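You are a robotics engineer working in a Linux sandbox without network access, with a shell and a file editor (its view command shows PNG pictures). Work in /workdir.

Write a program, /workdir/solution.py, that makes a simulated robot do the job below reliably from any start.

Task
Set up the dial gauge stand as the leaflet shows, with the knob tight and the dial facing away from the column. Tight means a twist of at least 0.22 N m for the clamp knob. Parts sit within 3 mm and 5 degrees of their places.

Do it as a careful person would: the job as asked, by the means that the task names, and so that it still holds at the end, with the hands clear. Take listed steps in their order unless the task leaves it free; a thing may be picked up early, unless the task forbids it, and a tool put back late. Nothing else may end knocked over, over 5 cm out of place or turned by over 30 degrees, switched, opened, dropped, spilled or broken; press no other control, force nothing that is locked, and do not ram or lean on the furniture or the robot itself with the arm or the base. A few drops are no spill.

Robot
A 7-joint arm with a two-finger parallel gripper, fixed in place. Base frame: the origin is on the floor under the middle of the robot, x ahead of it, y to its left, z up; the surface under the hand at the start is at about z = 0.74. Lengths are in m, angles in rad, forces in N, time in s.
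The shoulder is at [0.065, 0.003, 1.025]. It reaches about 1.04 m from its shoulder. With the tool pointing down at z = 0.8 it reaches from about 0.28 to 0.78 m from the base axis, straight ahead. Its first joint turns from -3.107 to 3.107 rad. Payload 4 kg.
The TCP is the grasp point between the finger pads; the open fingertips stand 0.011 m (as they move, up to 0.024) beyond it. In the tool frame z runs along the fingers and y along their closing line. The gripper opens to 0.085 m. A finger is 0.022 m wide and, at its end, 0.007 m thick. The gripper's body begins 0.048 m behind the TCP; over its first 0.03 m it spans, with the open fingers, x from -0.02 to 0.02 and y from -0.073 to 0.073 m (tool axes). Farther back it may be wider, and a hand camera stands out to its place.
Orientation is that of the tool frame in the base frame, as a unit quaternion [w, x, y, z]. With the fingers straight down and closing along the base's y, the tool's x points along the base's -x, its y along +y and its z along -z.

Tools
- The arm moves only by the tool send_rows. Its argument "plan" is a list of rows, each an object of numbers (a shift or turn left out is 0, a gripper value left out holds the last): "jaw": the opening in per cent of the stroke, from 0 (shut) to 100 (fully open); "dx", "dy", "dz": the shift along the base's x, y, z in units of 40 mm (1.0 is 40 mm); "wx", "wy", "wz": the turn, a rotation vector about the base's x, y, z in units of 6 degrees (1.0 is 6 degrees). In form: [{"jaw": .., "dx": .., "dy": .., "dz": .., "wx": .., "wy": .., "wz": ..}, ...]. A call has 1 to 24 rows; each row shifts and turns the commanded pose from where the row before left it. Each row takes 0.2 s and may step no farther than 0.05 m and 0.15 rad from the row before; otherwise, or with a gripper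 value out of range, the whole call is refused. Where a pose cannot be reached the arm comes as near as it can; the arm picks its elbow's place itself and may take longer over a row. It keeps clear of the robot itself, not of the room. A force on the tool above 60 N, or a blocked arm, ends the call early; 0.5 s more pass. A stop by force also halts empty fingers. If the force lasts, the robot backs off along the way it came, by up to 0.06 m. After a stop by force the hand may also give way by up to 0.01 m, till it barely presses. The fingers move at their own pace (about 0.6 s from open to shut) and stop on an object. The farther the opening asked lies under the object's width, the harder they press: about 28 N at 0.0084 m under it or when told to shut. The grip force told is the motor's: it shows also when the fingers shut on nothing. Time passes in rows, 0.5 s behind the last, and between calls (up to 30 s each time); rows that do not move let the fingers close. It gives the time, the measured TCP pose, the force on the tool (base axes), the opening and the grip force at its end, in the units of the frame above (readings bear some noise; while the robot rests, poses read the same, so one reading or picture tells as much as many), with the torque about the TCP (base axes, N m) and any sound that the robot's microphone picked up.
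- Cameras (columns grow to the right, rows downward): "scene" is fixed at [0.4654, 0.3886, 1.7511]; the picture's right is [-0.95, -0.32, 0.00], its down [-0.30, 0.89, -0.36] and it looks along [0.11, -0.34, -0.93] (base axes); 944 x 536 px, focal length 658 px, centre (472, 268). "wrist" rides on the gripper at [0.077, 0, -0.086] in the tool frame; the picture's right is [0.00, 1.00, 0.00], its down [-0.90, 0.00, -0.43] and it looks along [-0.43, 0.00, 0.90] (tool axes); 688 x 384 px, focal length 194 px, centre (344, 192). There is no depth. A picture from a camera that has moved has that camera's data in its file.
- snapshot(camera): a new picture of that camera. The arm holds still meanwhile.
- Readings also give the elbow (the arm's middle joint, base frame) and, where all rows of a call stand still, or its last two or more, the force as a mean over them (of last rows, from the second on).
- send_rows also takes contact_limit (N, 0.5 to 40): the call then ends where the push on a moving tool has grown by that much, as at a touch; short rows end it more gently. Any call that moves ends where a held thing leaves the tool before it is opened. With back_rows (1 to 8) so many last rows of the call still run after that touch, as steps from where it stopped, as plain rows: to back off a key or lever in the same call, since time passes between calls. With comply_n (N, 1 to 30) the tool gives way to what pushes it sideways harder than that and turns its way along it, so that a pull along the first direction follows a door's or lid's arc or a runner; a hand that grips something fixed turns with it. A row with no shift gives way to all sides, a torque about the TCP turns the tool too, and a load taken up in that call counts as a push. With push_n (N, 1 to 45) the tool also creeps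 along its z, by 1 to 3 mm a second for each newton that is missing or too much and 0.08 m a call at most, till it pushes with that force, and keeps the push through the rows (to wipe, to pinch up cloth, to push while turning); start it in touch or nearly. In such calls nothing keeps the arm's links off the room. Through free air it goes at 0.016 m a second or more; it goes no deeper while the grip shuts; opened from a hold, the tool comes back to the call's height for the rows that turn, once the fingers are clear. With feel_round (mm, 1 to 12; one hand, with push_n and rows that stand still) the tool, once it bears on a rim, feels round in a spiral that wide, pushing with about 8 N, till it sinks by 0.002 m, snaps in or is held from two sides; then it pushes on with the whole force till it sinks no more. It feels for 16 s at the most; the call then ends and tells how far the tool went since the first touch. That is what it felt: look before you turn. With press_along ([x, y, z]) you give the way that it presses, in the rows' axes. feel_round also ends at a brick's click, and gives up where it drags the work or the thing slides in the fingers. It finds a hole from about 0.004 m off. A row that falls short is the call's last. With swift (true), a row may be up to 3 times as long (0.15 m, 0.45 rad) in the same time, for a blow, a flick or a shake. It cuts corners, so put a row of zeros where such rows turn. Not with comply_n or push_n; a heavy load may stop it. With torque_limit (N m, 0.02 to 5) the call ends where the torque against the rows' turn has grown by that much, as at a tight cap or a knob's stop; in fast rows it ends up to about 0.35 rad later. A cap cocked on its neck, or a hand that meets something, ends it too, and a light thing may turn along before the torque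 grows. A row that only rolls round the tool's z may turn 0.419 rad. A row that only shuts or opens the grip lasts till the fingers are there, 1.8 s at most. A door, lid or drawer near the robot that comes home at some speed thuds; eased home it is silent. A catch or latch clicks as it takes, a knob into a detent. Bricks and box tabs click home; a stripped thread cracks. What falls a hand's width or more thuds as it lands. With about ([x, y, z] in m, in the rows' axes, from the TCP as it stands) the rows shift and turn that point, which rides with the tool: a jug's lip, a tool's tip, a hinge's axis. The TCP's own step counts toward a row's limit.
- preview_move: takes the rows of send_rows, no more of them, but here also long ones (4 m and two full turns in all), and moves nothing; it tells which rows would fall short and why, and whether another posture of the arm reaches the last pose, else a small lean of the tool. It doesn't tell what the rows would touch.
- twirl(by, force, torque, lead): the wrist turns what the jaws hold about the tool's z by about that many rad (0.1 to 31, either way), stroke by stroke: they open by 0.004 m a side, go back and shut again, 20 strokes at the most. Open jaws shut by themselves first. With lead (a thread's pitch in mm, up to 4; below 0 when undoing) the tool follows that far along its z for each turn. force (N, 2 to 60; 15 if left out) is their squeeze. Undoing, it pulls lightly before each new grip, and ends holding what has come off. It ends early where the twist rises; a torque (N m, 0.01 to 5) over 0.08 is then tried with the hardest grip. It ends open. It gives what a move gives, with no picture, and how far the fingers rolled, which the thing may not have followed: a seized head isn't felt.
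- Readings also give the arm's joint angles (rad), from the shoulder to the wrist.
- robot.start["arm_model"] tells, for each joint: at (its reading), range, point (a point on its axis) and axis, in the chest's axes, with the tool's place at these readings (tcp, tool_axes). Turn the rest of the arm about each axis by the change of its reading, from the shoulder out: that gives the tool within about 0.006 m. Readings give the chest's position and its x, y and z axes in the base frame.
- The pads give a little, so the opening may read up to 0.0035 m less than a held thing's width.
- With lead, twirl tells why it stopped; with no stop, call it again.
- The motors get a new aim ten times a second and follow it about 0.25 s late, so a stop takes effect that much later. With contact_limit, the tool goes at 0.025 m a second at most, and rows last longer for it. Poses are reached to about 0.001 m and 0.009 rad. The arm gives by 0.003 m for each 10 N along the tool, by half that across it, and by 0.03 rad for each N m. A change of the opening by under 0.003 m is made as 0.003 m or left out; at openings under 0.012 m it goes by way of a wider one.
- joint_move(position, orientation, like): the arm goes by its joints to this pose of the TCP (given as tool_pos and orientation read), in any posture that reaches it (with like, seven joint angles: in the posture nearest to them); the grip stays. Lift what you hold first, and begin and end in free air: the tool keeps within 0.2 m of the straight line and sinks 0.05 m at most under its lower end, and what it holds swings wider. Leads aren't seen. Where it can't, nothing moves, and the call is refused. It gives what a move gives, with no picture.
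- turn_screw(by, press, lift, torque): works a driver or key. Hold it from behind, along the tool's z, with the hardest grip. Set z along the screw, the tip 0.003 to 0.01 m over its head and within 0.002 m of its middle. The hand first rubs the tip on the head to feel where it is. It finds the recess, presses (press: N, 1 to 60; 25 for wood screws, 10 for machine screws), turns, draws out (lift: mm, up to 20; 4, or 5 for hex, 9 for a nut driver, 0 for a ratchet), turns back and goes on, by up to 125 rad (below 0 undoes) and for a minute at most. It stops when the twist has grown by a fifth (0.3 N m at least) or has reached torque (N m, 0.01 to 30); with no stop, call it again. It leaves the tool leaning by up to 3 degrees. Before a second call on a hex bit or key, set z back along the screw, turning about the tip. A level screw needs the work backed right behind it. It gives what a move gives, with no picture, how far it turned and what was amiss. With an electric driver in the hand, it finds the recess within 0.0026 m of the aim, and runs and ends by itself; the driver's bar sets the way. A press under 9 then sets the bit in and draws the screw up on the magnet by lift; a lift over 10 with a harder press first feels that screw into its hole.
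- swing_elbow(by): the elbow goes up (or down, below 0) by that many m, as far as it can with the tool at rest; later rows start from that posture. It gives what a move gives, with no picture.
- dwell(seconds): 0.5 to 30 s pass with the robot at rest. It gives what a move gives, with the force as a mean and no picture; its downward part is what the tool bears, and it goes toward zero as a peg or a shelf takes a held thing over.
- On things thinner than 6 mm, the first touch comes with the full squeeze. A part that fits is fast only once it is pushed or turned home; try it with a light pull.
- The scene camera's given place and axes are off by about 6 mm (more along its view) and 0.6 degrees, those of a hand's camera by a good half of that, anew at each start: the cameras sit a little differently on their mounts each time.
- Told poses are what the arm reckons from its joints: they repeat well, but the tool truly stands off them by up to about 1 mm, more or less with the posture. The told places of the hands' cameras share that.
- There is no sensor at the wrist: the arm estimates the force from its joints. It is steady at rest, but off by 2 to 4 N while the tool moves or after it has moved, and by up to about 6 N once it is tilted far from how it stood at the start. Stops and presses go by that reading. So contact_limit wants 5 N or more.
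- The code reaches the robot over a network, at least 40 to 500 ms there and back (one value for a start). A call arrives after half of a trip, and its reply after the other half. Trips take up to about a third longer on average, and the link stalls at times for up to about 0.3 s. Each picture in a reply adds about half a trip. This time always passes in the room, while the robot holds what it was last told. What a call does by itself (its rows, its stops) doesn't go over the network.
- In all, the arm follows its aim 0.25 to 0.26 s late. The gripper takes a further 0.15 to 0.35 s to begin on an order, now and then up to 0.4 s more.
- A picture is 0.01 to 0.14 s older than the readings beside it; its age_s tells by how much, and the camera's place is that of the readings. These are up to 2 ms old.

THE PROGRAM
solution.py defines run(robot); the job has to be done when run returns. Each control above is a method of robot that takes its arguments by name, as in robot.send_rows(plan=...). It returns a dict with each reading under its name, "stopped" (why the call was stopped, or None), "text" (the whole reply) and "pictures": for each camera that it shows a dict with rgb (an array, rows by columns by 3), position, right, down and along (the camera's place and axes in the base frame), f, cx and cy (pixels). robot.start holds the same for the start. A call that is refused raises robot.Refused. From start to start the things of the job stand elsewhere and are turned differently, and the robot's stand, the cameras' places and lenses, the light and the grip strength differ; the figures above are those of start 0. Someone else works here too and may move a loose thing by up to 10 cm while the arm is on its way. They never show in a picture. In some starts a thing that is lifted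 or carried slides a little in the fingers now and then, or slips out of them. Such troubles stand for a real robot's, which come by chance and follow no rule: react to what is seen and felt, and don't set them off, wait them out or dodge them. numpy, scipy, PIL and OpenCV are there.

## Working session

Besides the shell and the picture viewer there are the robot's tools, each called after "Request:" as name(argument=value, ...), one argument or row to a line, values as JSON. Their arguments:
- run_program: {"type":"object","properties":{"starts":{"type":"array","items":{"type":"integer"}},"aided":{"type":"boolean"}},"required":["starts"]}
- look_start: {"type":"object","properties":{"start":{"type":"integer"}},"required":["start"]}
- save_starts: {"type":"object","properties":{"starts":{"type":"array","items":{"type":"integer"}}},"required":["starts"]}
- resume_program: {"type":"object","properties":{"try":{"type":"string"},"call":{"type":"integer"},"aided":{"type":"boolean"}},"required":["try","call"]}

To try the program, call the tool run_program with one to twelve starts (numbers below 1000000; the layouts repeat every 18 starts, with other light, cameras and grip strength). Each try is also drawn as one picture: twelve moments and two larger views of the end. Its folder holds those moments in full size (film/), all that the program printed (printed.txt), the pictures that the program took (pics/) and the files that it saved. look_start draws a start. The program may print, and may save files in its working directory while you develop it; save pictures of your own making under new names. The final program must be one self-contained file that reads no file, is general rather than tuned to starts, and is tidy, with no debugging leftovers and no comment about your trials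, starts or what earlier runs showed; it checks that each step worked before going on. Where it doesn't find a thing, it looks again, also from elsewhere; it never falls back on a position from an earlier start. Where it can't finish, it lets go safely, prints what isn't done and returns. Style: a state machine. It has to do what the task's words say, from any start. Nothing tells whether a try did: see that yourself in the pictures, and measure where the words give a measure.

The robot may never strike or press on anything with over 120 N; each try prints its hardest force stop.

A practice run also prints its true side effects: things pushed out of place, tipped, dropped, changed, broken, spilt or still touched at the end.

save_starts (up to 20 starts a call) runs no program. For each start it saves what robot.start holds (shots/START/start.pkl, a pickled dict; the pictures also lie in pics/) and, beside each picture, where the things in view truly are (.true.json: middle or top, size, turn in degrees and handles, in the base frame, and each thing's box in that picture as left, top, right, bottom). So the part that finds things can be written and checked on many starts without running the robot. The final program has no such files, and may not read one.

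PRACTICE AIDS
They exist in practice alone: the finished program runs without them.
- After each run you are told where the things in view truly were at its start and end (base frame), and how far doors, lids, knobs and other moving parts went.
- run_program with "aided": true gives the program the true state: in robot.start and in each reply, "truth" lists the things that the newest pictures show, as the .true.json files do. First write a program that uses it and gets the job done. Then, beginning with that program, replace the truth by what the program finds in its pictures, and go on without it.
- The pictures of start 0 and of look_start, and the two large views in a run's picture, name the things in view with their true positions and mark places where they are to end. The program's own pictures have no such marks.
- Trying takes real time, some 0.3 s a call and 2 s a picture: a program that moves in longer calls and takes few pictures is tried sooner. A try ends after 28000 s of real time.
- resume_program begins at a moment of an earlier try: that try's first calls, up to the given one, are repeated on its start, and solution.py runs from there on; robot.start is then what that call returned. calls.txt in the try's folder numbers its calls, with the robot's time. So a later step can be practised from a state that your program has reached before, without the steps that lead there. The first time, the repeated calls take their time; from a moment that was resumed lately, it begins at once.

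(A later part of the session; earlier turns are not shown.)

```bash
cd /workdir && cat src/c_vision.py
```

```text
# ---------------------------------------------------------------------------- vision

class View:
    """A picture of the hand camera. mount is the camera's error on its mount, shared by all views."""

    def __init__(self, picture, mount, tool, opening):
        axes = np.array([picture["right"], picture["down"], picture["along"]], float).T
        self.told = Pose(picture["position"], Rotation.from_matrix(axes).as_matrix())
        self.focal, self.centre = picture["f"], np.array([picture["cx"], picture["cy"]]) - 0.5
        self.mount, self.tool = mount, tool
        rgb = np.asarray(picture["rgb"], np.float32)
        self.size = np.array(rgb.shape[1::-1])
        self.image = cv2.GaussianBlur(rgb * (140 / max(np.median(rgb), 1)), (0, 0), 0.6)
        self.fingers = [solid.placed(tool) for solid in gripper(opening)]
        self.free = ~self.covered(self.fingers + [HAND_BODY[0].placed(tool)], 3)
        self.tones = self.find_tones()

    @property
    def camera(self):
        return self.told * Pose(self.mount[:3], turn(self.mount[3:]))

    def pixels(self, points, camera=None):
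        local = (camera or self.camera).local(points)
        return self.centre + self.focal * local[..., :2] / np.maximum(local[..., 2:], 0.004)

    def sample(self, image, pixels, order=cv2.INTER_LINEAR):
        """The image at these pixels, 0 outside."""
        flat = np.clip(pixels, -9, 9999).astype(np.float32).reshape(-1, 2)
        rows = np.resize(flat, (len(flat) // 1024 + 1, 1024, 2))
        values = cv2.remap(image, rows[..., 0], rows[..., 1], order).reshape(-1, *image.shape[2:])
        return values[:len(flat)].reshape(pixels.shape[:-1] + image.shape[2:])

    def covered(self, solids, margin):
        """The pixels that these solids cover."""
        mask = np.zeros(self.size[::-1], np.uint8)
        camera = self.camera
        for solid in solids:
            points = solid.skin(0.008 if solid.is_round else 0.03)
            points = points[camera.local(points)[:, 2] > 0.015]
            if len(points) > 2:
                cv2.fillConvexPoly(mask, cv2.convexHull(np.rint(self.pixels(points)).astype(np.int32)), 1)
        return cv2.dilate(mask, np.ones((2 * margin + 1,) * 2, np.uint8)) > 0

    def find_tones(self):
        """For each tone, how well each pixel fits it, judged against the green bench around it."""
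        log = np.log(cv2.GaussianBlur(self.image, (0, 0), 0.6) + 8)
        red, green, blue = log.transpose(2, 0, 1)
        colour = np.dstack([log.mean(2), green - (red + blue) / 2, blue - red])
        calm = cv2.GaussianBlur(colour, (0, 0), 2)
        neutral = np.median(calm[..., 1][~self.free])
        green = max(np.percentile(calm[..., 1][self.free], 75) - neutral, 0.04)
        greenest = self.free & (calm[..., 1] > neutral + 0.45 * green)
        usual = np.median(calm[greenest], 0) if greenest.any() else np.array([5, neutral + green, 0])
        bench = (greenest & (np.abs(calm[..., 2] - usual[2]) < 0.12)).astype(np.float32)[..., None]

        def around(image):
            small = cv2.resize(image, None, fx=1 / 8, fy=1 / 8, interpolation=cv2.INTER_AREA)
            return cv2.resize(cv2.GaussianBlur(small, (0, 0), 3), tuple(self.size.tolist()))

        local = (around(calm * bench) + 0.01 * usual) / (around(bench)[..., None] + 0.01)
        light, greener, bluer = (colour - local).astype(np.float32).transpose(2, 0, 1)
        is_blue, is_brass = ramp(bluer, 0.17, 0.3), ramp(-bluer, 0.15, 0.25)
        plain = (1 - is_blue) * (1 - is_brass)
        grey = ramp(-greener / np.maximum(local[..., 1] - neutral, 0.04), 0.3, 0.62).astype(np.float32)
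        bench = plain * (1 - grey) * ramp(light, -1.1, -0.8) * ramp(-light, -0.3, -0.18)
        return {"bench": bench, "blue": is_blue, "brass": is_brass, "hole": ramp(-light, 0.1, 0.4),
                "black": plain * (1 - bench) * ramp(-light, 0.15, 0.45),
                "granite": plain * (1 - bench) * ramp(-light, -0.25, 0.0),
                "steel": plain * (1 - bench) * ramp(light, -0.5, -0.25),
                "white": plain * (1 - bench) * ramp(light, 0.0, 0.2),
                "rod": np.maximum(1 - bench, ramp(np.abs(light), 0.1, 0.25)), "paper": 1 - bench}

    def seen_edges(self, thing, pose, blockers, step):
        """The thing's edge points (in its own frame) and tangents that this view can show."""
        eye = self.camera.p
        points, tangents = thing.edges(pose.local(eye), step)
        placed = pose(points)
        pixels = self.pixels(placed)
        seen = ((pixels > 6) & (pixels < self.size - 7)).all(1) & (self.camera.local(placed)[:, 2] > 0.02)
        for solid in self.fingers + list(blockers):
            seen &= ~solid.hides(eye, placed, 0.0006)
        along = self.pixels(pose(points + 1e-4 * tangents)) - pixels
        seen &= norm(along) * norm(placed - eye) > 0.3e-4 * self.focal
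        return points[seen], tangents[seen]

    def normals(self, points, tangents):
        along = self.pixels(points + 1e-4 * tangents) - self.pixels(points)
        return along[..., ::-1] * [-1, 1] / (norm(along)[..., None] + 1e-12)

    def nearest_edges(self, points, tangents, reach):
        """Where the picture has an edge across each point, that way across, and how clear it is."""
        pixels, normals = self.pixels(points), self.normals(points, tangents)
        offsets = np.arange(-reach - 1, reach + 1.01, 0.25)
        line = pixels[:, None] + offsets[:, None] * normals[:, None]
        profile = sum(self.sample(self.image, line + k * normals[:, None, ::-1] * [1, -1], cv2.INTER_CUBIC)
                      for k in (-1, 0, 1)) / 3
        slope = norm(profile[:, 4:] - profile[:, :-4])
        before, here, after, offsets = slope[:, :-2], slope[:, 1:-1], slope[:, 2:], offsets[3:-3]
        merit = here * (here >= before) * (here > after) * np.exp(-0.5 * (offsets / reach) ** 2)
        best = np.arange(len(points)), merit.argmax(1)
        bend = np.minimum((before - 2 * here + after)[best], -1e-6)
        found = offsets[best[1]] + 0.125 * (before - after)[best] / bend
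        return pixels + found[:, None] * normals, normals, (merit[best] > 0) * ramp(here[best], 3, 15)

    def edge_match(self, points, tangents):
        """How well the picture's edges follow each set of points, from 0 to 1."""
        pixels, normals = self.pixels(points), self.normals(points, tangents)
        across = norm(self.sample(self.image, pixels + normals) - self.sample(self.image, pixels - normals))
        beside = normals[..., ::-1] * [1, -1]
        along = norm(self.sample(self.image, pixels + beside) - self.sample(self.image, pixels - beside))
        return (np.maximum(across - along, 0) / (across + 15)).mean(-1)


def fit(views, thing, pose, spread, frame=None, blockers=(), reaches=(4, 3, 2, 1.5, 1.5), mount_spread=None):
    """Fit the thing's edges to the views; return its pose and the share of edge points that agree.

    spread tells how far the pose may be off in the six ways of frame (0 holds one fast). With
    mount_spread, the camera's mount is fitted too.
    """
    frame = frame or Pose(pose(thing.middle))
    spread = np.r_[spread, np.zeros(6) if mount_spread is None else mount_spread]
    free = np.flatnonzero(spread)
    mount, change, share = views[0].mount, np.zeros(12), 0.0
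    first_mount = mount.copy()
    for reach in reaches:
        now, matches = pose.nudged(change[:6], frame), []
        for view in views:
            step = 2.5 * norm(now.p - view.camera.p) / view.focal
            points, tangents = view.seen_edges(thing, now, blockers, step)
            if len(points):
                matches.append((view, points) + view.nearest_edges(now(points), tangents @ now.R.T, reach))
        if sum(len(match[1]) for match in matches) < 10:
            return now, 0.0

        def misses(trial):
            moved, shifted = pose.nudged(trial[:6], frame), first_mount + trial[6:]
            on_mount = Pose(shifted[:3], turn(shifted[3:]))
            return np.concatenate([((view.pixels(moved(points), view.told * on_mount) - found) * normals).sum(1)
                                   for view, points, found, normals, _ in matches])

        clear = np.concatenate([match[4] for match in matches])
        miss, step = misses(change), np.zeros(len(free))
        slopes = np.array([misses(change + 1e-6 * np.eye(12)[k]) - miss for k in free]).T / 1e-6
        for _ in range(8):
            weight = clear / (1 + ((miss + slopes @ step) / (0.3 * reach)) ** 2) ** 2 / 0.5 ** 2
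            step = -np.linalg.solve(slopes.T * weight @ slopes + np.diag(spread[free] ** -2.0),
                                    slopes.T @ (weight * miss) + change[free] / spread[free] ** 2)
        change[free] += step
        mount[:] = first_mount + change[6:]
        share = np.mean((np.abs(miss + slopes @ step) < 0.7) * ramp(clear, 0, 0.3))
    return pose.nudged(change[:6], frame), share


def best_match(views, thing, pose, steps, frame, blockers=()):
    """The pose, nudged by that one of the steps with which the views show its edges best."""
    poses = [pose.nudged(step, frame) for step in steps]
    merits = -1e-3 * norm(steps)
    for view in views:
        points, tangents = view.seen_edges(thing, pose, blockers, 3 * norm(pose.p - view.camera.p) / view.focal)
        if len(points):
            merits += len(points) * view.edge_match(np.array([each(points) for each in poses]),
                                                    np.array([tangents @ each.R.T for each in poses]))
    return poses[merits.argmax()]


def follow(views, thing, pose, blockers, reach=0.004):
    """Fit a resting thing that lies within reach of this pose; return its pose and the share as fit does."""
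    frame = Pose(pose(thing.middle))
    views = closest_views(views, frame.p, 2)
    shifts = np.arange(-reach, reach + 1e-6, 0.001)
    yaws = np.linspace(-0.15, 0.15, 11) if thing.shows_yaw(pose) else [0]
    pose = best_match(views, thing, pose, grid(shifts, shifts, [0], [0], [0], yaws), frame, blockers)
    return fit(views, thing, pose, [0.002, 0.002, 0, 0, 0, 0.2 * max(yaws)], blockers=blockers,
               reaches=(2.5, 2, 1.5, 1.5))


class Outline:
    """The edges of a part just where one view shows them: a model by which small slides can be told."""

    def __init__(self, view, part, pose, blockers):
        points, tangents = view.seen_edges(part, pose, blockers, 2 * norm(pose.p - view.camera.p) / view.focal)
        if len(points):
            found, _, clear = view.nearest_edges(pose(points), tangents @ pose.R.T, 2)
            local = view.camera.local(pose(points))
            local[:, :2] = (found - view.centre) / view.focal * local[:, 2:]
            points, tangents = pose.local(view.camera(local))[clear > 0.5], tangents[clear > 0.5]
        self.points, self.tangents = points, tangents

    def edges(self, eye, step):
        return self.points, self.tangents


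class Pattern:
    """How a thing looks from above as it rests: points that show its tones, and points around it."""

    def __init__(self, thing, resting):
        self.thing, self.resting = thing, resting
        self.period = thing.period or FULL * thing.shows_yaw(resting)
        skin = resting(thing.skin)
        low, high = skin.min(0), skin.max(0)
        self.step = max(0.0025, np.sqrt(np.prod((high - low)[:2])) / 16)
        plan = grid(*[np.arange(low[k] - 0.012, high[k] + 0.012, self.step / 2) for k in (0, 1)])
        heights = np.linspace(low[2], high[2], 40)
        columns = np.dstack([np.repeat(plan[:, None], len(heights), 1), np.tile(heights, (len(plan), 1))])
        top, foot, gap = -np.ones(len(plan)), np.ones(len(plan)), np.ones(len(plan))
        tones = np.full(len(plan), "", object)
        for solid in thing.placed(resting):
            distance = solid.distance(columns)
            inside = distance < 1e-4
            highest = np.where(inside, heights, -1).max(1)
            tones[highest > top] = solid.tone
            top, foot = np.maximum(top, highest), np.minimum(foot, np.where(inside, heights, 1).min(1))
            gap = np.minimum(gap, distance.min(1))
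        points = np.c_[plan, top]
        for centre, radius, tone in thing.circles:
            tones[(norm(resting.local(points) - centre) < radius) & (resting.R[2, 2] ** 2 > 0.9)] = tone
        shuffled = np.random.default_rng(0).permutation
        inner = np.flatnonzero(top >= 0)
        self.inner = []
        for tone in sorted(set(tones[inner])):
            chosen = shuffled(inner[tones[inner] == tone])
            self.inner.append((tone, points[chosen[:max(12, int(60 * len(chosen) / len(inner)))]]))
        self.inner.sort(key=lambda group: -len(group[1]))
        outer = shuffled(np.flatnonzero((gap > 0.002) & (gap < 0.004 + self.step / 2)))[:48]
        nearest = inner[norm(plan[outer, None] - plan[inner]).argmin(1)]
        self.outer, self.outward = plan[outer], plan[outer] - plan[nearest]
        self.heights = foot[nearest], top[nearest]
        self.rim = plan[nearest] - 0.002 * self.outward / norm(self.outward)[:, None]

    def score(self, views, masks, places, level, ground):
        """How well the views show the thing at each place (x, y, yaw), with the tone ground around it."""
        cos, sin = np.cos(places[:, 2:]), np.sin(places[:, 2:])

        def spun(points):
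            return np.dstack([cos * points[:, 0] - sin * points[:, 1], sin * points[:, 0] + cos * points[:, 1]])

        def placed(points, heights):
            flat = spun(points) + places[:, None, :2]
            return np.dstack([flat, np.broadcast_to(level + heights, flat.shape[:2])])

        inner = [(tone, placed(points, points[:, 2])) for tone, points in self.inner]
        sums, shown = np.zeros((2, 2, len(places))), np.zeros(len(places))
        for view, mask in zip(views, masks):
            way = np.c_[places[:, :2], np.full(len(places), level)] - view.camera.p
            steep = -way[:, 2] / norm(way)
            near = steep > 0.5
            if not near.any():
                continue

            def seen(tone, points):
                return view.sample(np.dstack([tone * mask, mask]), view.pixels(points[near])).sum(1).T

            facing = (spun(self.outward) * way[:, None, :2]).sum(2) < 0
            outer = placed(self.outer, np.where(facing, *self.heights))
            inside = sum(seen(view.tones[tone], points) for tone, points in inner)
            outside = seen(view.tones[ground], outer)
            if ground == "granite":         # too like the parts in tone, so the step in colour must tell
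                beyond, within = view.pixels(outer[near]), view.pixels(placed(self.rim, self.heights[1])[near])
                step = norm(view.sample(view.image, beyond) - view.sample(view.image, within))
                outside[0] = (ramp(step, 12, 35) * view.sample(mask, beyond)).sum(1)
            sums[:, :, near] += np.array([inside, outside]) * steep[near] ** 4
            shown[near] = np.maximum(shown[near], inside[1] / sum(points.shape[1] for _, points in inner))
        return np.prod(sums[:, 0] / (sums[:, 1] + 1e-6), 0) * ramp(shown, 0.35, 0.7)

    def likely_places(self, views, masks, level, ground, centre, radius):
        """The places around centre that are worth scoring: the thing's main tone with ground near it."""
        tone, points = self.inner[0]
        anchor = points.mean(0)
        spots = grid(*[np.arange(c - radius, c + radius, self.step) for c in centre[:2]], [level + anchor[2]])
        spots = spots[norm((spots - centre)[:, :2]) <= radius]
        rim = circle(0, norm(self.outer - anchor[:2]).max(), 1)[0]
        worth = np.zeros(len(spots), bool)
        for view, mask in zip(views, masks):
            way = spots - view.camera.p
            nearby = cv2.blur(view.tones[tone] * mask, (7, 7))
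            hits = np.flatnonzero((way[:, 2] < -0.5 * norm(way)) & (view.sample(nearby, view.pixels(spots)) > 0.3))
            if len(hits):
                hits = hits[view.sample(view.tones[ground], view.pixels(spots[hits, None] + rim)).mean(1) > 0.3]
            worth[hits] = True
        yaws = np.arange(0, self.period, np.pi / 12) if self.period else np.zeros(1)
        return np.vstack([np.c_[(spots[worth] - turn(yaw * Z) @ anchor)[:, :2], np.full(worth.sum(), yaw)]
                          for yaw in yaws])

    def search(self, views, known, level, ground, centre, radius):
        """The thing's likeliest pose around centre, and its merit from 0 to 1. known are other solids."""
        masks = [(view.free & ~view.covered(known, 1)).astype(np.float32) for view in views]
        places = self.likely_places(views, masks, level, ground, centre, radius)
        scores = np.concatenate([self.score(views, masks, some, level, ground)
                                 for some in np.array_split(places, len(places) // 4000 + 1)])
        best = 0.0, None
        for _ in range(4):
            if not len(scores) or scores.max() < max(0.25, 0.8 * best[0]):
                break
            place = places[scores.argmax()]
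            scores[(norm(places[:, :2] - place[:2]) < 0.02) & (np.abs(wrap(places[:, 2] - place[2])) < 0.6)] = 0
            steps = np.linspace(-1, 1, 5)
            finer = place + grid(steps * self.step, steps * self.step, steps * 0.18 if self.period else [0])
            place = finer[self.score(views, masks, finer, level, ground).argmax()]
            pose = Pose([*place[:2], level], turn(place[2] * Z)) * self.resting
            pose, share = follow(views, self.thing, pose, known)
            flat = pose * self.resting.inverse()
            place = np.array([[*flat.p[:2], np.arctan2(flat.R[1, 0], flat.R[0, 0])]])
            merit = self.score(views, masks, place, level, ground)[0] * (0.5 + 0.5 * ramp(share, 0.2, 0.8))
            best = max(best, (merit, pose), key=lambda entry: entry[0])
        return best


def closest_views(views, point, count):
    """The views that show the point best: from near, and clear of the fingers."""
    def shows(view):
        near = view.pixels(point + circle(0, 0.02, 1)[0])
        return (view.sample(view.free.astype(np.float32), near).mean() + 0.01) / norm(point - view.camera.p) ** 2

    ranked = sorted(views, key=shows, reverse=True)[:count]
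    return [view for view in ranked if shows(view) > 0.5 * shows(ranked[0])]


def find_leaflet(views, level, base):
    """The pose of the leaflet that stands behind the base, by the bench in front of it and beside it."""
    up = LEAFLET.solids[0].pose.R[:, 2]
    across = np.outer(np.linspace(-0.2, 0.2, 11), Y)
    ends = [np.outer([0.02, 0.05, 0.08], up) + side * Y for side in (-1, 1)]
    groups = [("paper", across + 0.015 * up), ("bench", across - 0.012 * X)]
    groups += [(tone, end * [1, half, 1]) for end in ends for tone, half in (("paper", 0.2), ("bench", 0.225))]
    best = 0.4, None
    feet = grid(base[0] + np.arange(0.06, 0.4, 0.008), base[1] + np.arange(-0.3, 0.3, 0.012), [level])
    for yaw in np.arange(-0.7, 0.71, 0.05):
        score = np.ones(len(feet))
        for tone, points in groups:
            points = feet[:, None] + points @ turn(yaw * Z).T
            sums = sum(view.sample(np.dstack([view.tones[tone] * view.free, view.free]), view.pixels(points)).sum(1)
                       for view in views)
            score *= sums[:, 0] / (sums[:, 1] + 0.1)
        best = max(best, (score.max(), Pose(feet[score.argmax()], turn(yaw * Z))), key=lambda entry: entry[0])
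    if best[1] is None:
        return None
    return fit(closest_views(views, best[1].p, 3), LEAFLET, best[1], [0.01, 0.01, 0, 0, 0, 0.05],
               reaches=(8, 5, 3, 2))[0]
```

```bash
cd /workdir && cat src/d_arm.py src/z_dev.py build.py t_rec.py t_plan.py lg.sh
```

```text
# ---------------------------------------------------------------------------- the arm

def rows_for(shift, spin, step):
    count = int(max(norm(shift) / step, norm(spin) / 0.12)) + 1
    values = np.r_[shift / 0.04, np.degrees(spin) / 6] / count
    return [dict(zip(("dx", "dy", "dz", "wx", "wy", "wz"), values.tolist()))] * count


class Arm:
    """The robot's controls in terms of poses, and a model of its joints with the elbow up."""

    def __init__(self, robot):
        self.robot, self.reading = robot, robot.start
        model = robot.start["arm_model"]
        points = np.array(model["point"] + [model["tcp"]]) + robot.start["chest position"]
        self.shoulder = np.r_[points[0, :2], points[1, 2]]
        self.links = norm(np.diff(points[1::2], axis=0))
        self.mount = np.zeros(6)
        self.aim = self.tool            # the commanded pose, from which rows go on

    @property
    def tool(self):
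        return Pose(self.reading["tool_pos"], Rotation.from_quat(np.roll(self.reading["orientation"], -1)).as_matrix())

    @property
    def opening(self):
        return self.reading["width"]

    @property
    def force(self):
        return np.array(self.reading["force"])

    def tool_at(self, joints):
        upper = turn(joints[0] * Z) @ turn(joints[1] * Y)
        fore = upper @ turn(-joints[2] * Z) @ turn(joints[3] * Y)
        hand = fore @ turn(-joints[4] * Z) @ turn(joints[5] * Y) @ turn((np.pi - joints[6]) * Z)
        return Pose(self.shoulder + self.links @ [upper[:, 2], fore[:, 2], hand[:, 2]], hand)

    def joints_for(self, tool):
        upper, fore, hand = self.links
        wrist = tool.p - hand * tool.R[:, 2] - self.shoulder
        elbow = np.arccos(np.clip((wrist @ wrist - upper ** 2 - fore ** 2) / (2 * upper * fore), -1, 1))
        swing = np.arctan2(wrist[1], wrist[0])
        lift = np.arctan2(norm(wrist[:2]), wrist[2]) - np.arctan2(fore * np.sin(elbow), upper + fore * np.cos(elbow))
        rest = (turn(swing * Z) @ turn((lift + elbow) * Y)).T @ tool.R @ turn(np.pi * Z)
        side = 1 if rest[0, 2] >= 0 else -1
        return np.array([swing, lift, 0, elbow, -np.arctan2(side * rest[1, 2], side * rest[0, 2]),
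                         side * np.arccos(np.clip(rest[2, 2], -1, 1)),
                         -np.arctan2(side * rest[2, 1], -side * rest[2, 0])])

    def strain(self, tool):
        """How awkward the pose is for the arm: near 0 at ease, infinite out of reach."""
        _, _, _, elbow, _, bend, roll = np.abs(self.joints_for(tool))
        if not (0.15 < elbow < 2.45 and bend < 1.97 and roll < 2.85):
            return np.inf
        return 2 * ramp(-elbow, -0.7, -0.15) + 2 * ramp(-bend, -0.6, -0.1) + 0.1 * roll + ramp(roll, 2.4, 2.85)

    def eased(self, tool):
        """The pose itself or, where it is just out of reach, leant outward a little."""
        axis = np.cross(tool.p, Z) / norm(tool.p[:2])
        leant = (tool.turned(angle * axis, tool.p) for angle in (0, 0.02, 0.04))
        return next((each for each in leant if self.strain(each) < np.inf), tool)

    def swing_path(self, joints, goal):
        """The poses that the tool passes when the arm goes by its joints."""
        last = self.joints_for(goal)
        count = 3 + int(np.abs(last - joints).max() / 0.15 + norm(self.tool_at(joints).p - goal.p) / 0.025)
        return [self.tool_at(each) for each in np.linspace(joints, last, count)]

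    def do(self, control, **arguments):
        """Run a control; tell whether it ran to its end."""
        self.reading = getattr(self.robot, control)(**arguments)
        return not self.reading["stopped"]

    def swing(self, goal):
        """Go to goal by the joints or, where the robot refuses that, along the same path in rows."""
        try:
            done = self.do("joint_move", position=goal.p.tolist(), like=self.joints_for(goal).tolist(),
                           orientation=np.roll(Rotation.from_matrix(goal.R).as_quat(), 1).tolist())
        except self.robot.Refused:
            path = [self.aim] + self.swing_path(np.array(self.reading["joint angles"]), goal)[1:]
            done = self.send([row for a, b in itertools.pairwise(path)
                              for row in rows_for(b.p - a.p, turn_vector(b.R @ a.R.T), 0.03)])
        self.aim = goal if done else self.tool
        return done and norm(self.tool.p - goal.p) < 0.01

    def send(self, rows, **options):
        return all(self.do("send_rows", plan=rows[sent:sent + 24], **options) for sent in range(0, len(rows), 24))

    def shift(self, by, spin=np.zeros(3), step=0.025, **options):
        """Shift and turn the tool in rows of at most step; tell whether it went all the way."""
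        done = self.send(rows_for(by, spin, step), **options)
        share = 1 if done else (self.tool.p - self.aim.p) @ by / (by @ by + 1e-12)
        self.aim = Pose(self.aim.p + share * by, turn(share * spin) @ self.aim.R)
        if "measured one" in (self.reading["stopped"] or "") or norm(self.aim.p - self.tool.p) > 0.008:
            self.aim = self.tool
        return done

    def move(self, goal, **options):
        return self.shift(goal.p - self.aim.p, turn_vector(goal.R @ self.aim.R.T), **options)

    def grip(self, opening):
        self.do("send_rows", plan=[{"jaw": float(np.clip(opening / 0.085 * 100, 0, 100))}])

    def look(self):
        return View(self.robot.snapshot(camera="wrist")["pictures"]["wrist"], self.mount, self.tool, self.opening)




# ---- development only
import json, os, pickle, time, traceback
np.set_printoptions(precision=2, suppress=True, linewidth=200)
REPLAY = None
EXP = None
JOB = []
_init = Job.__init__
def _init2(s, r): JOB.append(s); _init(s, r)
Job.__init__ = _init2
OUT = "."
_calls = []
def _fmt(a):
    if isinstance(a, Pose):
        return "P[%.4f %.4f %.4f|x %s z %s]" % (*a.p, a.R[:, 0].round(2), a.R[:, 2].round(2))
    if isinstance(a, (float, np.floating)): return "%.4g" % a
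    if isinstance(a, (list, tuple)): return "[" + " ".join(map(_fmt, a)) + "]"
    return str(a)
def note(*a):
    with open(OUT + "/log.txt", "a") as f: f.write("%d " % len(_calls) + " ".join(map(_fmt, a)) + "\n")
def draw(name, v, items, k=3, pad=25):
    os.makedirs(OUT + "/ov", exist_ok=True)
    P = [pose(v.seen_edges(t, pose, [s for u, q in items if u is not t for s in u.placed(q)], 3 * norm(pose.p - v.camera.p) / v.focal)[0]) for t, pose in items]
    uv = v.pixels(np.vstack(P + [items[0][1].p[None]]))
    a = np.clip(uv.min(0) - pad, 0, v.size - 20).astype(int); b = np.clip(uv.max(0) + pad, a + 10, v.size).astype(int)
    im = cv2.resize(np.clip(v.image, 0, 255).astype(np.uint8)[a[1]:b[1], a[0]:b[0], ::-1], None, fx=k, fy=k, interpolation=cv2.INTER_CUBIC)
    for q in (uv - a + .5) * k - .5:
        x, y = np.rint(q).astype(int)
        if 0 <= y < im.shape[0] - 1 and 0 <= x < im.shape[1] - 1: im[y:y + 2, x:x + 2] = (0, 0, 255)
    cv2.imwrite(OUT + "/ov/%03d_%s.jpg" % (len(_calls), name), im)
def _slim(r):
    r = dict(r)
    if "pictures" in r: r["pictures"] = {k: {**p, "rgb": cv2.imencode(".png", np.asarray(p["rgb"]))[1]} for k, p in r["pictures"].items()}
    return r
def _fat(r):
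    r = dict(r)
    if "pictures" in r: r["pictures"] = {k: {**p, "rgb": cv2.imdecode(p["rgb"], 1)} for k, p in r["pictures"].items()}
    return r
class Done(BaseException): pass
class Recorder:
    def __init__(self, robot, replay):
        self.robot, self.old = robot, []
        self.Refused = robot.Refused if robot else type("Refused", (Exception,), {})
        if replay:
            start, calls = pickle.load(open(replay[0] + "/rec.pkl", "rb"))
            self.start, self.old = _fat(start), calls[:replay[1]]
        else: self.start = robot.start
    def __getattr__(self, name):
        def call(**k):
            n = len(_calls)
            if n < len(self.old):
                if self.old[n][0] != name: note("MISMATCH", name, self.old[n][0]); raise Done()
                r = self.old[n][2]; _calls.append(self.old[n]); r = _fat(r) if isinstance(r, dict) else self.Refused(r)
            else:
                if not self.robot: raise Done()
                if EXP and not self.__dict__.get("in_exp"):
                    self.in_exp = True; EXP(JOB[0]); raise Done()
                try: r = getattr(self.robot, name)(**k); _calls.append((name, k, _slim(r)))
                except self.Refused as e: r = e; _calls.append((name, k, str(e)))
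            if isinstance(r, Exception): note("  REFUSED", name, str(r)); raise r
            if name != "snapshot":
                rows = k.get("plan") or []
                s = np.array([sum(w.get(a, 0) for w in rows) for a in ("dx", "dy", "dz")]) * 40
                note("  .", name, "%dx%s" % (len(rows), s.round(1)) if rows else "", {a: b for a, b in k.items() if a not in ("plan", "position", "orientation", "like")} or "",
                     r.get("tool_pos"), "F", r.get("force"), "w", r.get("width"), r.get("finger_force"), "t", r.get("clock"), r.get("stopped") or "")
            return r
        return call
DROP = {}
_dropped, _rng, _carry = set(), [], Job.carry
def _carry2(job):
    arm = job.arm
    if not _rng: _rng.append(np.random.default_rng(int(np.asarray(arm.robot.start["pictures"]["wrist"]["rgb"]).sum())))
    key = job.part.name.split()[-1]
    if key in _dropped or not job.offset: return _carry(job)
    _dropped.add(key)
    if _rng[0].random() >= DROP.get(key, 0): return _carry(job)
    swing = arm.swing
    def part_way(goal):
        j0 = np.array(arm.reading["joint angles"]); s = _rng[0].uniform(0.1, 1)
        swing(arm.tool_at(j0 + s * (arm.joints_for(goal) - j0))); pose = arm.tool * job.held
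        arm.grip(job.part.width + 0.008); arm.do("dwell", seconds=1)
        note("DROPPED", key, s, pose, [(t["centre"], t["yaw"], t["tilt"], t["foot_top_z"]) for t in arm.reading.get("truth", []) if t["name"] == job.part.name])
        return False
    arm.swing = part_way
    try: return _carry(job)
    finally: del arm.swing
Job.carry = _carry2
_run = run
def run(robot):
    rec = Recorder(robot, REPLAY); t = time.process_time()
    try: _run(rec)
    except Done: pass
    except Exception: note(traceback.format_exc()); print(traceback.format_exc()[-600:])
    note("cpu", time.process_time() - t)
    if robot: pickle.dump((_slim(rec.start), _calls), open(OUT + "/rec.pkl", "wb"))
import sys,glob,re
mode=sys.argv[1]
src=''.join(open(f).read() for f in sorted(glob.glob('/workdir/src/[a-y]_*.py')))
if mode=='final':
    src=''.join(l for l in src.splitlines(True) if not re.match(r'\s*(note|draw)\(',l))
else:
    dev=open('/workdir/src/z_dev.py').read()
    if len(sys.argv)>3: dev=dev.replace('REPLAY = None','REPLAY = (%r, %d)'%('/workdir/runs/'+sys.argv[2],int(sys.argv[3])))
    import os
    dev=dev.replace('DROP = {}','DROP = dict(%s)'%os.environ.get('DROP',''))
    src+=dev
    if mode=='exp': src+=open('/workdir/exp.py').read()
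    if mode=='replay':
        import os,shutil; shutil.rmtree('/tmp/rp',ignore_errors=True); os.makedirs('/tmp/rp')
        exec(compile(src.replace('OUT = "."','OUT = "/tmp/rp"'),'solution','exec'),globals()); run(None); sys.exit()
open('/workdir/solution.py','w').write(src); compile(src,'s','exec')
from t_plan import *
def sample(b,part,rng,resting,reach=.85):
    p0=b.places[part](part.middle); p1=b.seat(part).p
    for _ in range(100):
        c=p0+rng.uniform(0,reach)*(p1-p0)*rng.choice([0,1,1])+rng.normal(0,.025,3); c[2]=b.level
        for host in (BASE,REST):
            top=host.placed(b.places[host])[0]
            if top.distance(np.r_[c[:2],top.pose.p[2]])<-.003: c[2]=top.pose.p[2]+top.half[2]
        pose=Pose(c,turn(rng.uniform(0,FULL)*Z))*resting; pose=pose.shifted((c-pose(part.middle))*FLAT)
        for k in range(12):
            f=lambda q: clearance(q(part.skin)+.001*Z,b.solids(part))
            if f(pose)>0: return pose
            pose=max((pose.shifted(.003*turn(a*Z)@X) for a in np.arange(8)*np.pi/4),key=f)
def chain(b,part,pose):
    steps=''
    for k in range(5):
        b.places[part]=pose
        p=b.plan_fitting(part,pose)
        if p and not (part is GAUGE and norm(turn_vector(p.goal.R@b.seat(part).R.T))>.01): return steps+'F'
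        if p: steps+='T'; pose=p.goal; continue
        p=b.plan_parking(part,pose,b.free_spot(part,pose,[V()]))
        if p: steps+='P%d'%np.degrees(tilt(p.goal)); pose=p.goal.shifted((b.level-p.goal(part.skin)[:,2].min())*Z); continue
        p=b.plan_push(part,pose)
        if p: steps+='S'; pose=pose.shifted(p[1]*(1-.012/norm(p[1]))); continue
        return steps+'-NONE'
    return steps+'-LONG'
if __name__=='__main__':
  rng=np.random.default_rng(int(sys.argv[1])); N=int(sys.argv[2])
  for part in PARTS:
    if sys.argv[3:] and part.name.split()[-1] not in sys.argv[3:]: continue
    for resting in part.restings:
        out=[]; t0=time.time()
        for k in range(N):
            s=rng.integers(18)
            class R: start=pickle.load(open(f'shots/{s}/start.pkl','rb'))
            b=Bench(Arm(R)); b.places.update(truth_places(s))
            if part not in b.places or REST not in b.places or BASE not in b.places: continue
            for q in PARTS[:PARTS.index(part)]: b.places[q]=b.seat(q)
            pose=sample(b,part,rng,resting); r=chain(b,part,pose)
            out.append(r+(' s%d %s'%(s,(pose(part.middle)-b.places[BASE].p).round(3)) if '-' in r else ''))
        print(part.name,'%.0f'%np.degrees(tilt(resting)),dict(Counter(out)),'%.1fs each'%((time.time()-t0)/N),flush=True)
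import sys,glob,pickle,json,time
exec(''.join(open(f).read() for f in sorted(glob.glob('/workdir/src/[a-z]_*.py'))))
def truth_places(s):
    T={}
    for f in glob.glob(f'shots/{s}/pics/*.true.json')+glob.glob(f'shots/{s}/*.true.json'):
        j=json.load(open(f)); j=j if isinstance(j,list) else j.get('things',j)
        for t in j: T.setdefault(t['name'],t)
    import os
    if os.path.exists(f'runs/008_start{s}/log.pkl'):
        for l in pickle.load(open(f'runs/008_start{s}/log.pkl','rb')):
            for t in l[3]: T.setdefault(t['name'],t)
    P={}
    for th in PARTS+[BASE,REST,LEAFLET]:
        t=T.get({BASE:'granite stand base',LEAFLET:'gauge stand leaflet'}.get(th,th.name))
        if not t: continue
        yaw=np.radians(t['yaw']+{BRACKET:90,GAUGE:-90,BASE:90,LEAFLET:90}.get(th,0)); 
        if th is LEAFLET: yaw=wrap(2*yaw)/2
        p=Pose([*t['centre'][:2],t['foot_top_z'][0]],turn(yaw*Z))
        P[th]=p*Pose([{BRACKET:.019,GAUGE:-.0215,LEAFLET:-.0965}.get(th,0),0,0])
    return P
class V:
    tones={'bench':1}; free=1
    def pixels(s,p): return p
    def sample(s,i,p): return np.ones(p.shape[:-1]+(2,))
if __name__=='__main__':
  for s in map(int,sys.argv[1:]) if sys.argv[1:] else range(18):
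    class R: start=pickle.load(open(f'shots/{s}/start.pkl','rb'))
    b=Bench(Arm(R)); b.places.update(truth_places(s)); out=[]; t0=time.time()
    for part in PARTS:
        if part not in b.places: out.append('?'); b.places[part]=b.seat(part); continue
        pose=b.places[part]; p=b.plan_fitting(part,pose); tag=''
        if not p: p=b.plan_parking(part,pose,[V()]); tag='PARK'
        if not p: out.append(part.name[-5:]+' NONE')
        else:
            t=p.pose*p.grip; g=p.grip; 
            out.append('%s%s %.1f l%.0f j%.1f z%.0f'%(part.name[-3:],tag,p.cost,np.degrees(tilt(t,-1)),b.arm.joints_for(t)[6],1000*g(fingertip(part.width)*Z)[2])+(' y%.0f'%np.degrees(np.arctan2(g.R[0,1],-g.R[1,1])) if part.period else ''))
        b.places[part]=b.seat(part)
    print(s,'|'.join(out),'%.0fs'%(time.time()-t0))
#!/bin/bash
# lg.sh RUN [from to]: the notes of a run, without moves
d=$(ls -d /workdir/runs/$1* | head -1)
if [ -n "$2" ]; then awk -v a=$2 -v b=$3 '$1>=a && $1<=b' $d/log.txt | sed "s/; the commanded.*//; s/the force on the tool changed by as much as was asked/CONTACT/; s/'contact_limit'/cl/" | cut -c1-${4:-170}
else grep -v "^[0-9]*   \. \|STATE" $d/log.txt | sed 's/P\[\([^|]*\)|[^]]*\][^]]*\]\]/P[\1]/g' | cut -c1-150; fi
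```

```bash
cd /workdir && sed -i 's/p=b.plan_parking(part,pose,\[V()\]); tag/p=b.plan_parking(part,pose,b.free_spot(part,pose,[V()])); tag/' t_plan.py && timeout 500 python -m cProfile -s tottime t_plan.py 0 6 2>&1 | head -40; ls runs | tail -60 | tr '\n' ' '
```

```text
0 vil 0.1 l0 j0.0 z2|der 0.4 l8 j-0.1 z6|eve 0.0 l0 j-0.1 z24|ket 0.2 l0 j-2.1 z3 y0|nob 0.1 l0 j-0.1 z6|ush 0.0 l0 j-0.1 z22|uge 3.1 l30 j1.5 z9 y-45 2s
6 vil 0.0 l0 j0.1 z2|der 0.7 l15 j0.0 z6|eve 0.0 l0 j0.1 z24|ket 2.0 l23 j0.4 z9 y0|nob 0.0 l0 j0.0 z6|ush 0.0 l0 j-0.0 z22|ugePARK 2.2 l8 j0.1 z5 y135 8s
         7496734 function calls (7481934 primitive calls) in 10.389 seconds

   Ordered by: internal time

   ncalls  tottime  percall  cumtime  percall filename:lineno(function)
   296008    1.241    0.000    1.241    0.000 {method 'reduce' of 'numpy.ufunc' objects}
    42499    1.172    0.000    2.889    0.000 <string>:701(joints_for)
   148294    0.932    0.000    0.932    0.000 {Rodrigues}
    58932    0.663    0.000    1.094    0.000 <string>:121(hides)
   258263    0.478    0.000    0.478    0.000 _methods.py:98(_clip)
    94067    0.439    0.000    0.976    0.000 _linalg.py:2623(norm)
   125973    0.278    0.000    0.290    0.000 <string>:63(local)
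    81910    0.238    0.000    0.344    0.000 <string>:57(__mul__)
   258263    0.231    0.000    1.073    0.000 fromnumeric.py:2241(clip)
   477390    0.211    0.000    0.211    0.000 {built-in method numpy.array}
    86485    0.202    0.000    0.212    0.000 <string>:60(__call__)
    35996    0.201    0.000    0.305    0.000 function_base.py:26(linspace)
       27    0.189    0.007    9.729    0.360 <string>:873(plan)
   243076    0.187    0.000    0.648    0.000 {method 'clip' of 'numpy.generic' objects}
    42485    0.179    0.000    3.561    0.000 <string>:713(strain)
     7453    0.158    0.000    1.315    0.000 <string>:113(distance)
    35437    0.153    0.000    0.232    0.000 _stride_tricks_impl.py:340(_broadcast_to)
    11828    0.149    0.000    1.090    0.000 <string>:149(skin)
    64/61    0.127    0.002    0.131    0.002 {built-in method _imp.create_dynamic}
   148294    0.125    0.000    1.092    0.000 <string>:22(turn)
   258287    0.123    0.000    0.842    0.000 fromnumeric.py:51(_wrapfunc)
    57364    0.101    0.000    0.337    0.000 <string>:81(tilt)
    12973    0.101    0.000    0.150    0.000 _index_tricks_impl.py:344(__getitem__)
   100714    0.096    0.000    0.496    0.000 <string>:38(ramp)
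    17713    0.095    0.000    0.109    0.000 shape_base.py:380(stack)
    36515    0.086    0.000    0.190    0.000 <string>:878(grip_at)
    94067    0.080    0.000    1.069    0.000 <string>:34(norm)
   144934    0.079    0.000    0.205    0.000 <string>:54(__init__)
   460014    0.072    0.000    0.072    0.000 {built-in method numpy.asarray}
     6438    0.069    0.000    0.342    0.000 <string>:174(link)
    11813    0.067    0.000    0.419    0.000 _function_base_impl.py:5134(meshgrid)
    63092    0.057    0.000    1.251    0.000 <string>:892(<genexpr>)
    15983    0.056    0.000    0.389    0.000 <string>:915(goals)
002_start4 003_start0 004_start0 005_start0 006_start1 007_start0 008_start11 008_start12 008_start13 008_start14 008_start15 008_start16 008_start2 008_start3 008_start4 008_start5 008_start7 008_start9 009_start1 010_start1 011_start1 012_start1 013_start10 013_start13 013_start2 013_start8 014_start8 015_start16 016_start18 016_start20 016_start21 016_start22 016_start24 016_start25 016_start26 016_start27 017_start26 018_start26 019_start26 020_start19 020_start23 020_start28 020_start29 020_start30 020_start31 020_start32 020_start33 020_start35 
```

```bash
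cd /workdir && for d in runs/01[3-9]* runs/020*; do echo "== $d $(tail -3 $d/printed.txt | tr '\n' ' ' | cut -c1-150)"; grep -h "SETBACK\|DROPPED" $d/log.txt | cut -c1-200 | head -12; done
```

```text
== runs/013_start10 setback: height sleeve it is not in the fingers setback: height sleeve the way across was stopped setback: clamp knob it is not in the fingers 
57 SETBACK the way up was stopped
102 SETBACK it is not in the fingers
128 SETBACK the way across was stopped
198 SETBACK it is not in the fingers
== runs/013_start13 
== runs/013_start2 setback: dial gauge the way up was stopped setback: dial gauge it found no way there; nothing moved 
322 SETBACK the way up was stopped
349 SETBACK it found no way there; nothing moved
== runs/013_start8 setback: gauge bracket the way up was stopped setback: dial gauge it found no way there; nothing moved 
962 SETBACK the way up was stopped
1056 SETBACK it found no way there; nothing moved
== runs/014_start8 A ok [-0.138, 1.075, -0.037, 0.688, 0.162, 1.339, 1.822] 62.2 B ok [-0.18, 1.133, 0.003, 0.55, -0.002, 1.461, 0.18] 68.0 g ok [0.148, 0.342, 0.005, 2.
== runs/015_start16 The stand is set up. Not seen in the last look: clamp knob, dial gauge. 
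== runs/016_start18 The stand is set up. Not seen in the last look: height sleeve. 
== runs/016_start20 The stand is set up. Not seen in the last look: flanged bush. 
36 SETBACK it is not in the fingers
55 SETBACK the arm was stopped on its way
266 SETBACK the arm was stopped on its way
== runs/016_start21 The stand is set up. Not seen in the last look: flanged bush. 
90 SETBACK the arm was stopped on its way
104 SETBACK there is no way to take it
== runs/016_start22 The stand is set up. 
== runs/016_start24 The stand is set up. Not seen in the last look: height sleeve. 
== runs/016_start25 The stand is set up. 
== runs/016_start26 The stand is set up. 
76 SETBACK the arm was stopped on its way
== runs/016_start27 Not done: dial gauge. Last trouble: it is not in the fingers. 
36 SETBACK it is not in the fingers
54 SETBACK the arm was stopped on its way
129 SETBACK it is not in the fingers
== runs/017_start26 
76 SETBACK the arm was stopped on its way
== runs/018_start26 
76 SETBACK the arm was stopped on its way
== runs/019_start26 
76 SETBACK the arm was stopped on its way
== runs/020_start19 Not done: gauge bracket, clamp knob, flanged bush, dial gauge. Last trouble: there is no way to take it. 
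80 DROPPED sleeve 0.5327 P[0.6829 0.1273 0.8527|x [ 0.99 -0.14 -0.  ] z [ 0. -0.  1.]] [[[0.684 0.168 0.756] 0 90 [0.737 0.775]]]
80 SETBACK the arm was stopped on its way
139 DROPPED bracket 0.6253 P[0.7175 0.1344 0.8622|x [ 0.79  0.62 -0.  ] z [-0.    0.01  1.  ]] [[[0.673 0.138 0.751] -87 0 [0.74 0.762]]]
139 SETBACK the arm was stopped on its way
147 SETBACK there is no way to take it
152 SETBACK there is no way to take it
157 SETBACK there is no way to take it
162 SETBACK there is no way to take it
167 SETBACK there is no way to take it
172 SETBACK there is no way to take it
177 SETBACK there is no way to take it
182 SETBACK there is no way to take it
== runs/020_start23 Not done: clamp knob, flanged bush, dial gauge. Last trouble: the arm was stopped on its way. 
40 DROPPED anvil 0.7974 P[0.6768 0.1373 0.8226|x [ 0.91 -0.41 -0.  ] z [-0. -0.  1.]] [[[0.677 0.138 0.787] 68 0 [0.78 0.794]]]
40 SETBACK the arm was stopped on its way
102 DROPPED sleeve 0.448 P[0.6245 0.0984 0.8469|x [ 0.99 -0.12 -0.  ] z [0. 0. 1.]] [[[0.58 0.091 0.756] -115 90 [0.738 0.774]]]
102 SETBACK the arm was stopped on its way
171 DROPPED bracket 0.1729 P[0.6483 0.2986 0.8263|x [0.56 0.83 0.  ] z [-0.  0.  1.]] [[[0.634 0.287 0.751] -43 0 [0.74 0.762]]]
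171 SETBACK the arm was stopped on its way
212 DROPPED knob 0.9914 P[0.7129 0.0881 0.8959|x [ 0.97  0.26 -0.  ] z [0. 0. 1.]] [[[0.717 0.16 0.791] -128 180 [0.78 0.802]]]
212 SETBACK the arm was stopped on its way
== runs/020_start28 Not done: gauge bracket, clamp knob, flanged bush, dial gauge. Last trouble: the arm was stopped on its way. 
60 DROPPED cylinder 0.363 P[0.7761 0.1320 0.8463|x [ 1.   -0.09 -0.  ] z [0. 0. 1.]] [[[0.773 0.134 0.75] 30 0 [0.74 0.76]]]
60 SETBACK the arm was stopped on its way
120 DROPPED bracket 0.9734 P[0.7139 -0.0007 0.8871|x [ 1.    0.03 -0.  ] z [0. 0. 1.]] [[[0.692 -0.002 0.848] -109 35 [0.805 0.891]]]
120 SETBACK the arm was stopped on its way
142 SETBACK it is not in sight
184 SETBACK it is not in sight
214 SETBACK the arm was stopped on its way
222 SETBACK the arm was stopped on its way
== runs/020_start29 Not done: clamp knob, flanged bush, dial gauge. Last trouble: there is no way to take it. 
96 SETBACK it is not in the fingers
159 DROPPED knob 0.7152 P[0.6570 -0.0086 0.8717|x [ 0.98  0.18 -0.  ] z [-0.  0.  1.]] [[[0.658 -0.008 0.791] -7 0 [0.78 0.802]]]
159 SETBACK the arm was stopped on its way
180 SETBACK it has shifted in the fingers
214 SETBACK there is no way to take it
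== runs/020_start30 Not done: gauge bracket, clamp knob, flanged bush, dial gauge. Last trouble: there is no way to take it. 
78 DROPPED sleeve 0.7781 P[0.7327 0.0069 0.8729|x [0.98 0.2  0.  ] z [-0. -0.  1.]] [[[0.733 0.007 0.806] 6 0 [0.78 0.832]]]
78 SETBACK the arm was stopped on its way
122 DROPPED bracket 0.2709 P[0.6940 0.1461 0.8378|x [ 1.   -0.06  0.  ] z [-0.  0.  1.]] [[[0.678 0.146 0.751] -94 0 [0.74 0.762]]]
122 SETBACK the arm was stopped on its way
129 SETBACK there is no way to take it
134 SETBACK there is no way to take it
139 SETBACK there is no way to take it
144 SETBACK there is no way to take it
149 SETBACK there is no way to take it
154 SETBACK there is no way to take it
159 SETBACK there is no way to take it
164 SETBACK there is no way to take it
== runs/020_start31 Not done: clamp knob, flanged bush, dial gauge. Last trouble: there is no way to take it. 
134 DROPPED knob 0.9105 P[0.7018 -0.0101 0.8939|x [ 0.88 -0.47  0.  ] z [-0.  0.  1.]] [[[0.888 0.337 0.758] 25 90 [0.733 0.783]]]
134 SETBACK the arm was stopped on its way
161 SETBACK there is no way to take it
166 SETBACK there is no way to take it
171 SETBACK there is no way to take it
176 SETBACK there is no way to take it
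181 SETBACK there is no way to take it
186 SETBACK there is no way to take it
191 SETBACK there is no way to take it
196 SETBACK there is no way to take it
== runs/020_start32 Not done: dial gauge. Last trouble: the arm was stopped on its way. 
40 DROPPED anvil 0.3606 P[0.5658 0.3271 0.8176|x [ 0.96 -0.28  0.  ] z [0. 0. 1.]] [[[0.566 0.329 0.747] 153 0 [0.74 0.754]]]
40 SETBACK the arm was stopped on its way
57 SETBACK the arm was stopped on its way
95 SETBACK the arm was stopped on its way
177 DROPPED bracket 0.7517 P[0.6672 0.2095 0.8695|x [ 0.87  0.5  -0.  ] z [ 0. -0.  1.]] [[[0.652 0.201 0.791] -59 0 [0.78 0.802]]]
177 SETBACK the arm was stopped on its way
264 DROPPED gauge 0.3282 P[0.6497 0.1842 0.8915|x [-0.01  0.98  0.19] z [-0.48 -0.18  0.86]] [[[0.643 0.198 0.793] 161 77 [0.765 0.822]]]
264 SETBACK the arm was stopped on its way
== runs/020_start33 Not done: flanged bush, dial gauge. Last trouble: there is no way to take it. 
192 DROPPED bush 0.3908 P[0.7348 -0.2982 0.8502|x [ 0.98  0.21 -0.  ] z [ 0.01 -0.01  1.  ]] [[[0.751 -0.289 0.75] -73 78 [0.732 0.767]]]
192 SETBACK the arm was stopped on its way
199 SETBACK there is no way to take it
204 SETBACK there is no way to take it
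209 SETBACK there is no way to take it
214 SETBACK there is no way to take it
219 SETBACK there is no way to take it
224 SETBACK there is no way to take it
229 SETBACK there is no way to take it
234 SETBACK there is no way to take it
== runs/020_start35 The stand is set up. 
59 DROPPED cylinder 0.303 P[0.5372 0.3230 0.8177|x [ 0.97 -0.23 -0.  ] z [0. 0. 1.]] [[[0.537 0.322 0.75] -123 0 [0.74 0.76]]]
59 SETBACK the arm was stopped on its way
119 DROPPED bracket 0.6438 P[0.7795 0.2278 0.8533|x [ 0.94  0.32 -0.1 ] z [0.08 0.1  0.99]] [[[0.745 0.276 0.751] 92 180 [0.74 0.762]]]
119 SETBACK the arm was stopped on its way
166 DROPPED knob 0.9326 P[0.7129 0.1290 0.8906|x [ 1. -0. -0.] z [ 0. -0.  1.]] [[[0.733 0.041 0.751] -128 0 [0.74 0.762]]]
166 SETBACK the arm was stopped on its way
235 DROPPED gauge 0.3584 P[0.6906 0.1469 0.9303|x [-0.15 -0.94 -0.29] z [-0.53 -0.17  0.83]] [[[0.573 0.151 0.75] -35 90 [0.74 0.76]]]
235 SETBACK the arm was stopped on its way
```

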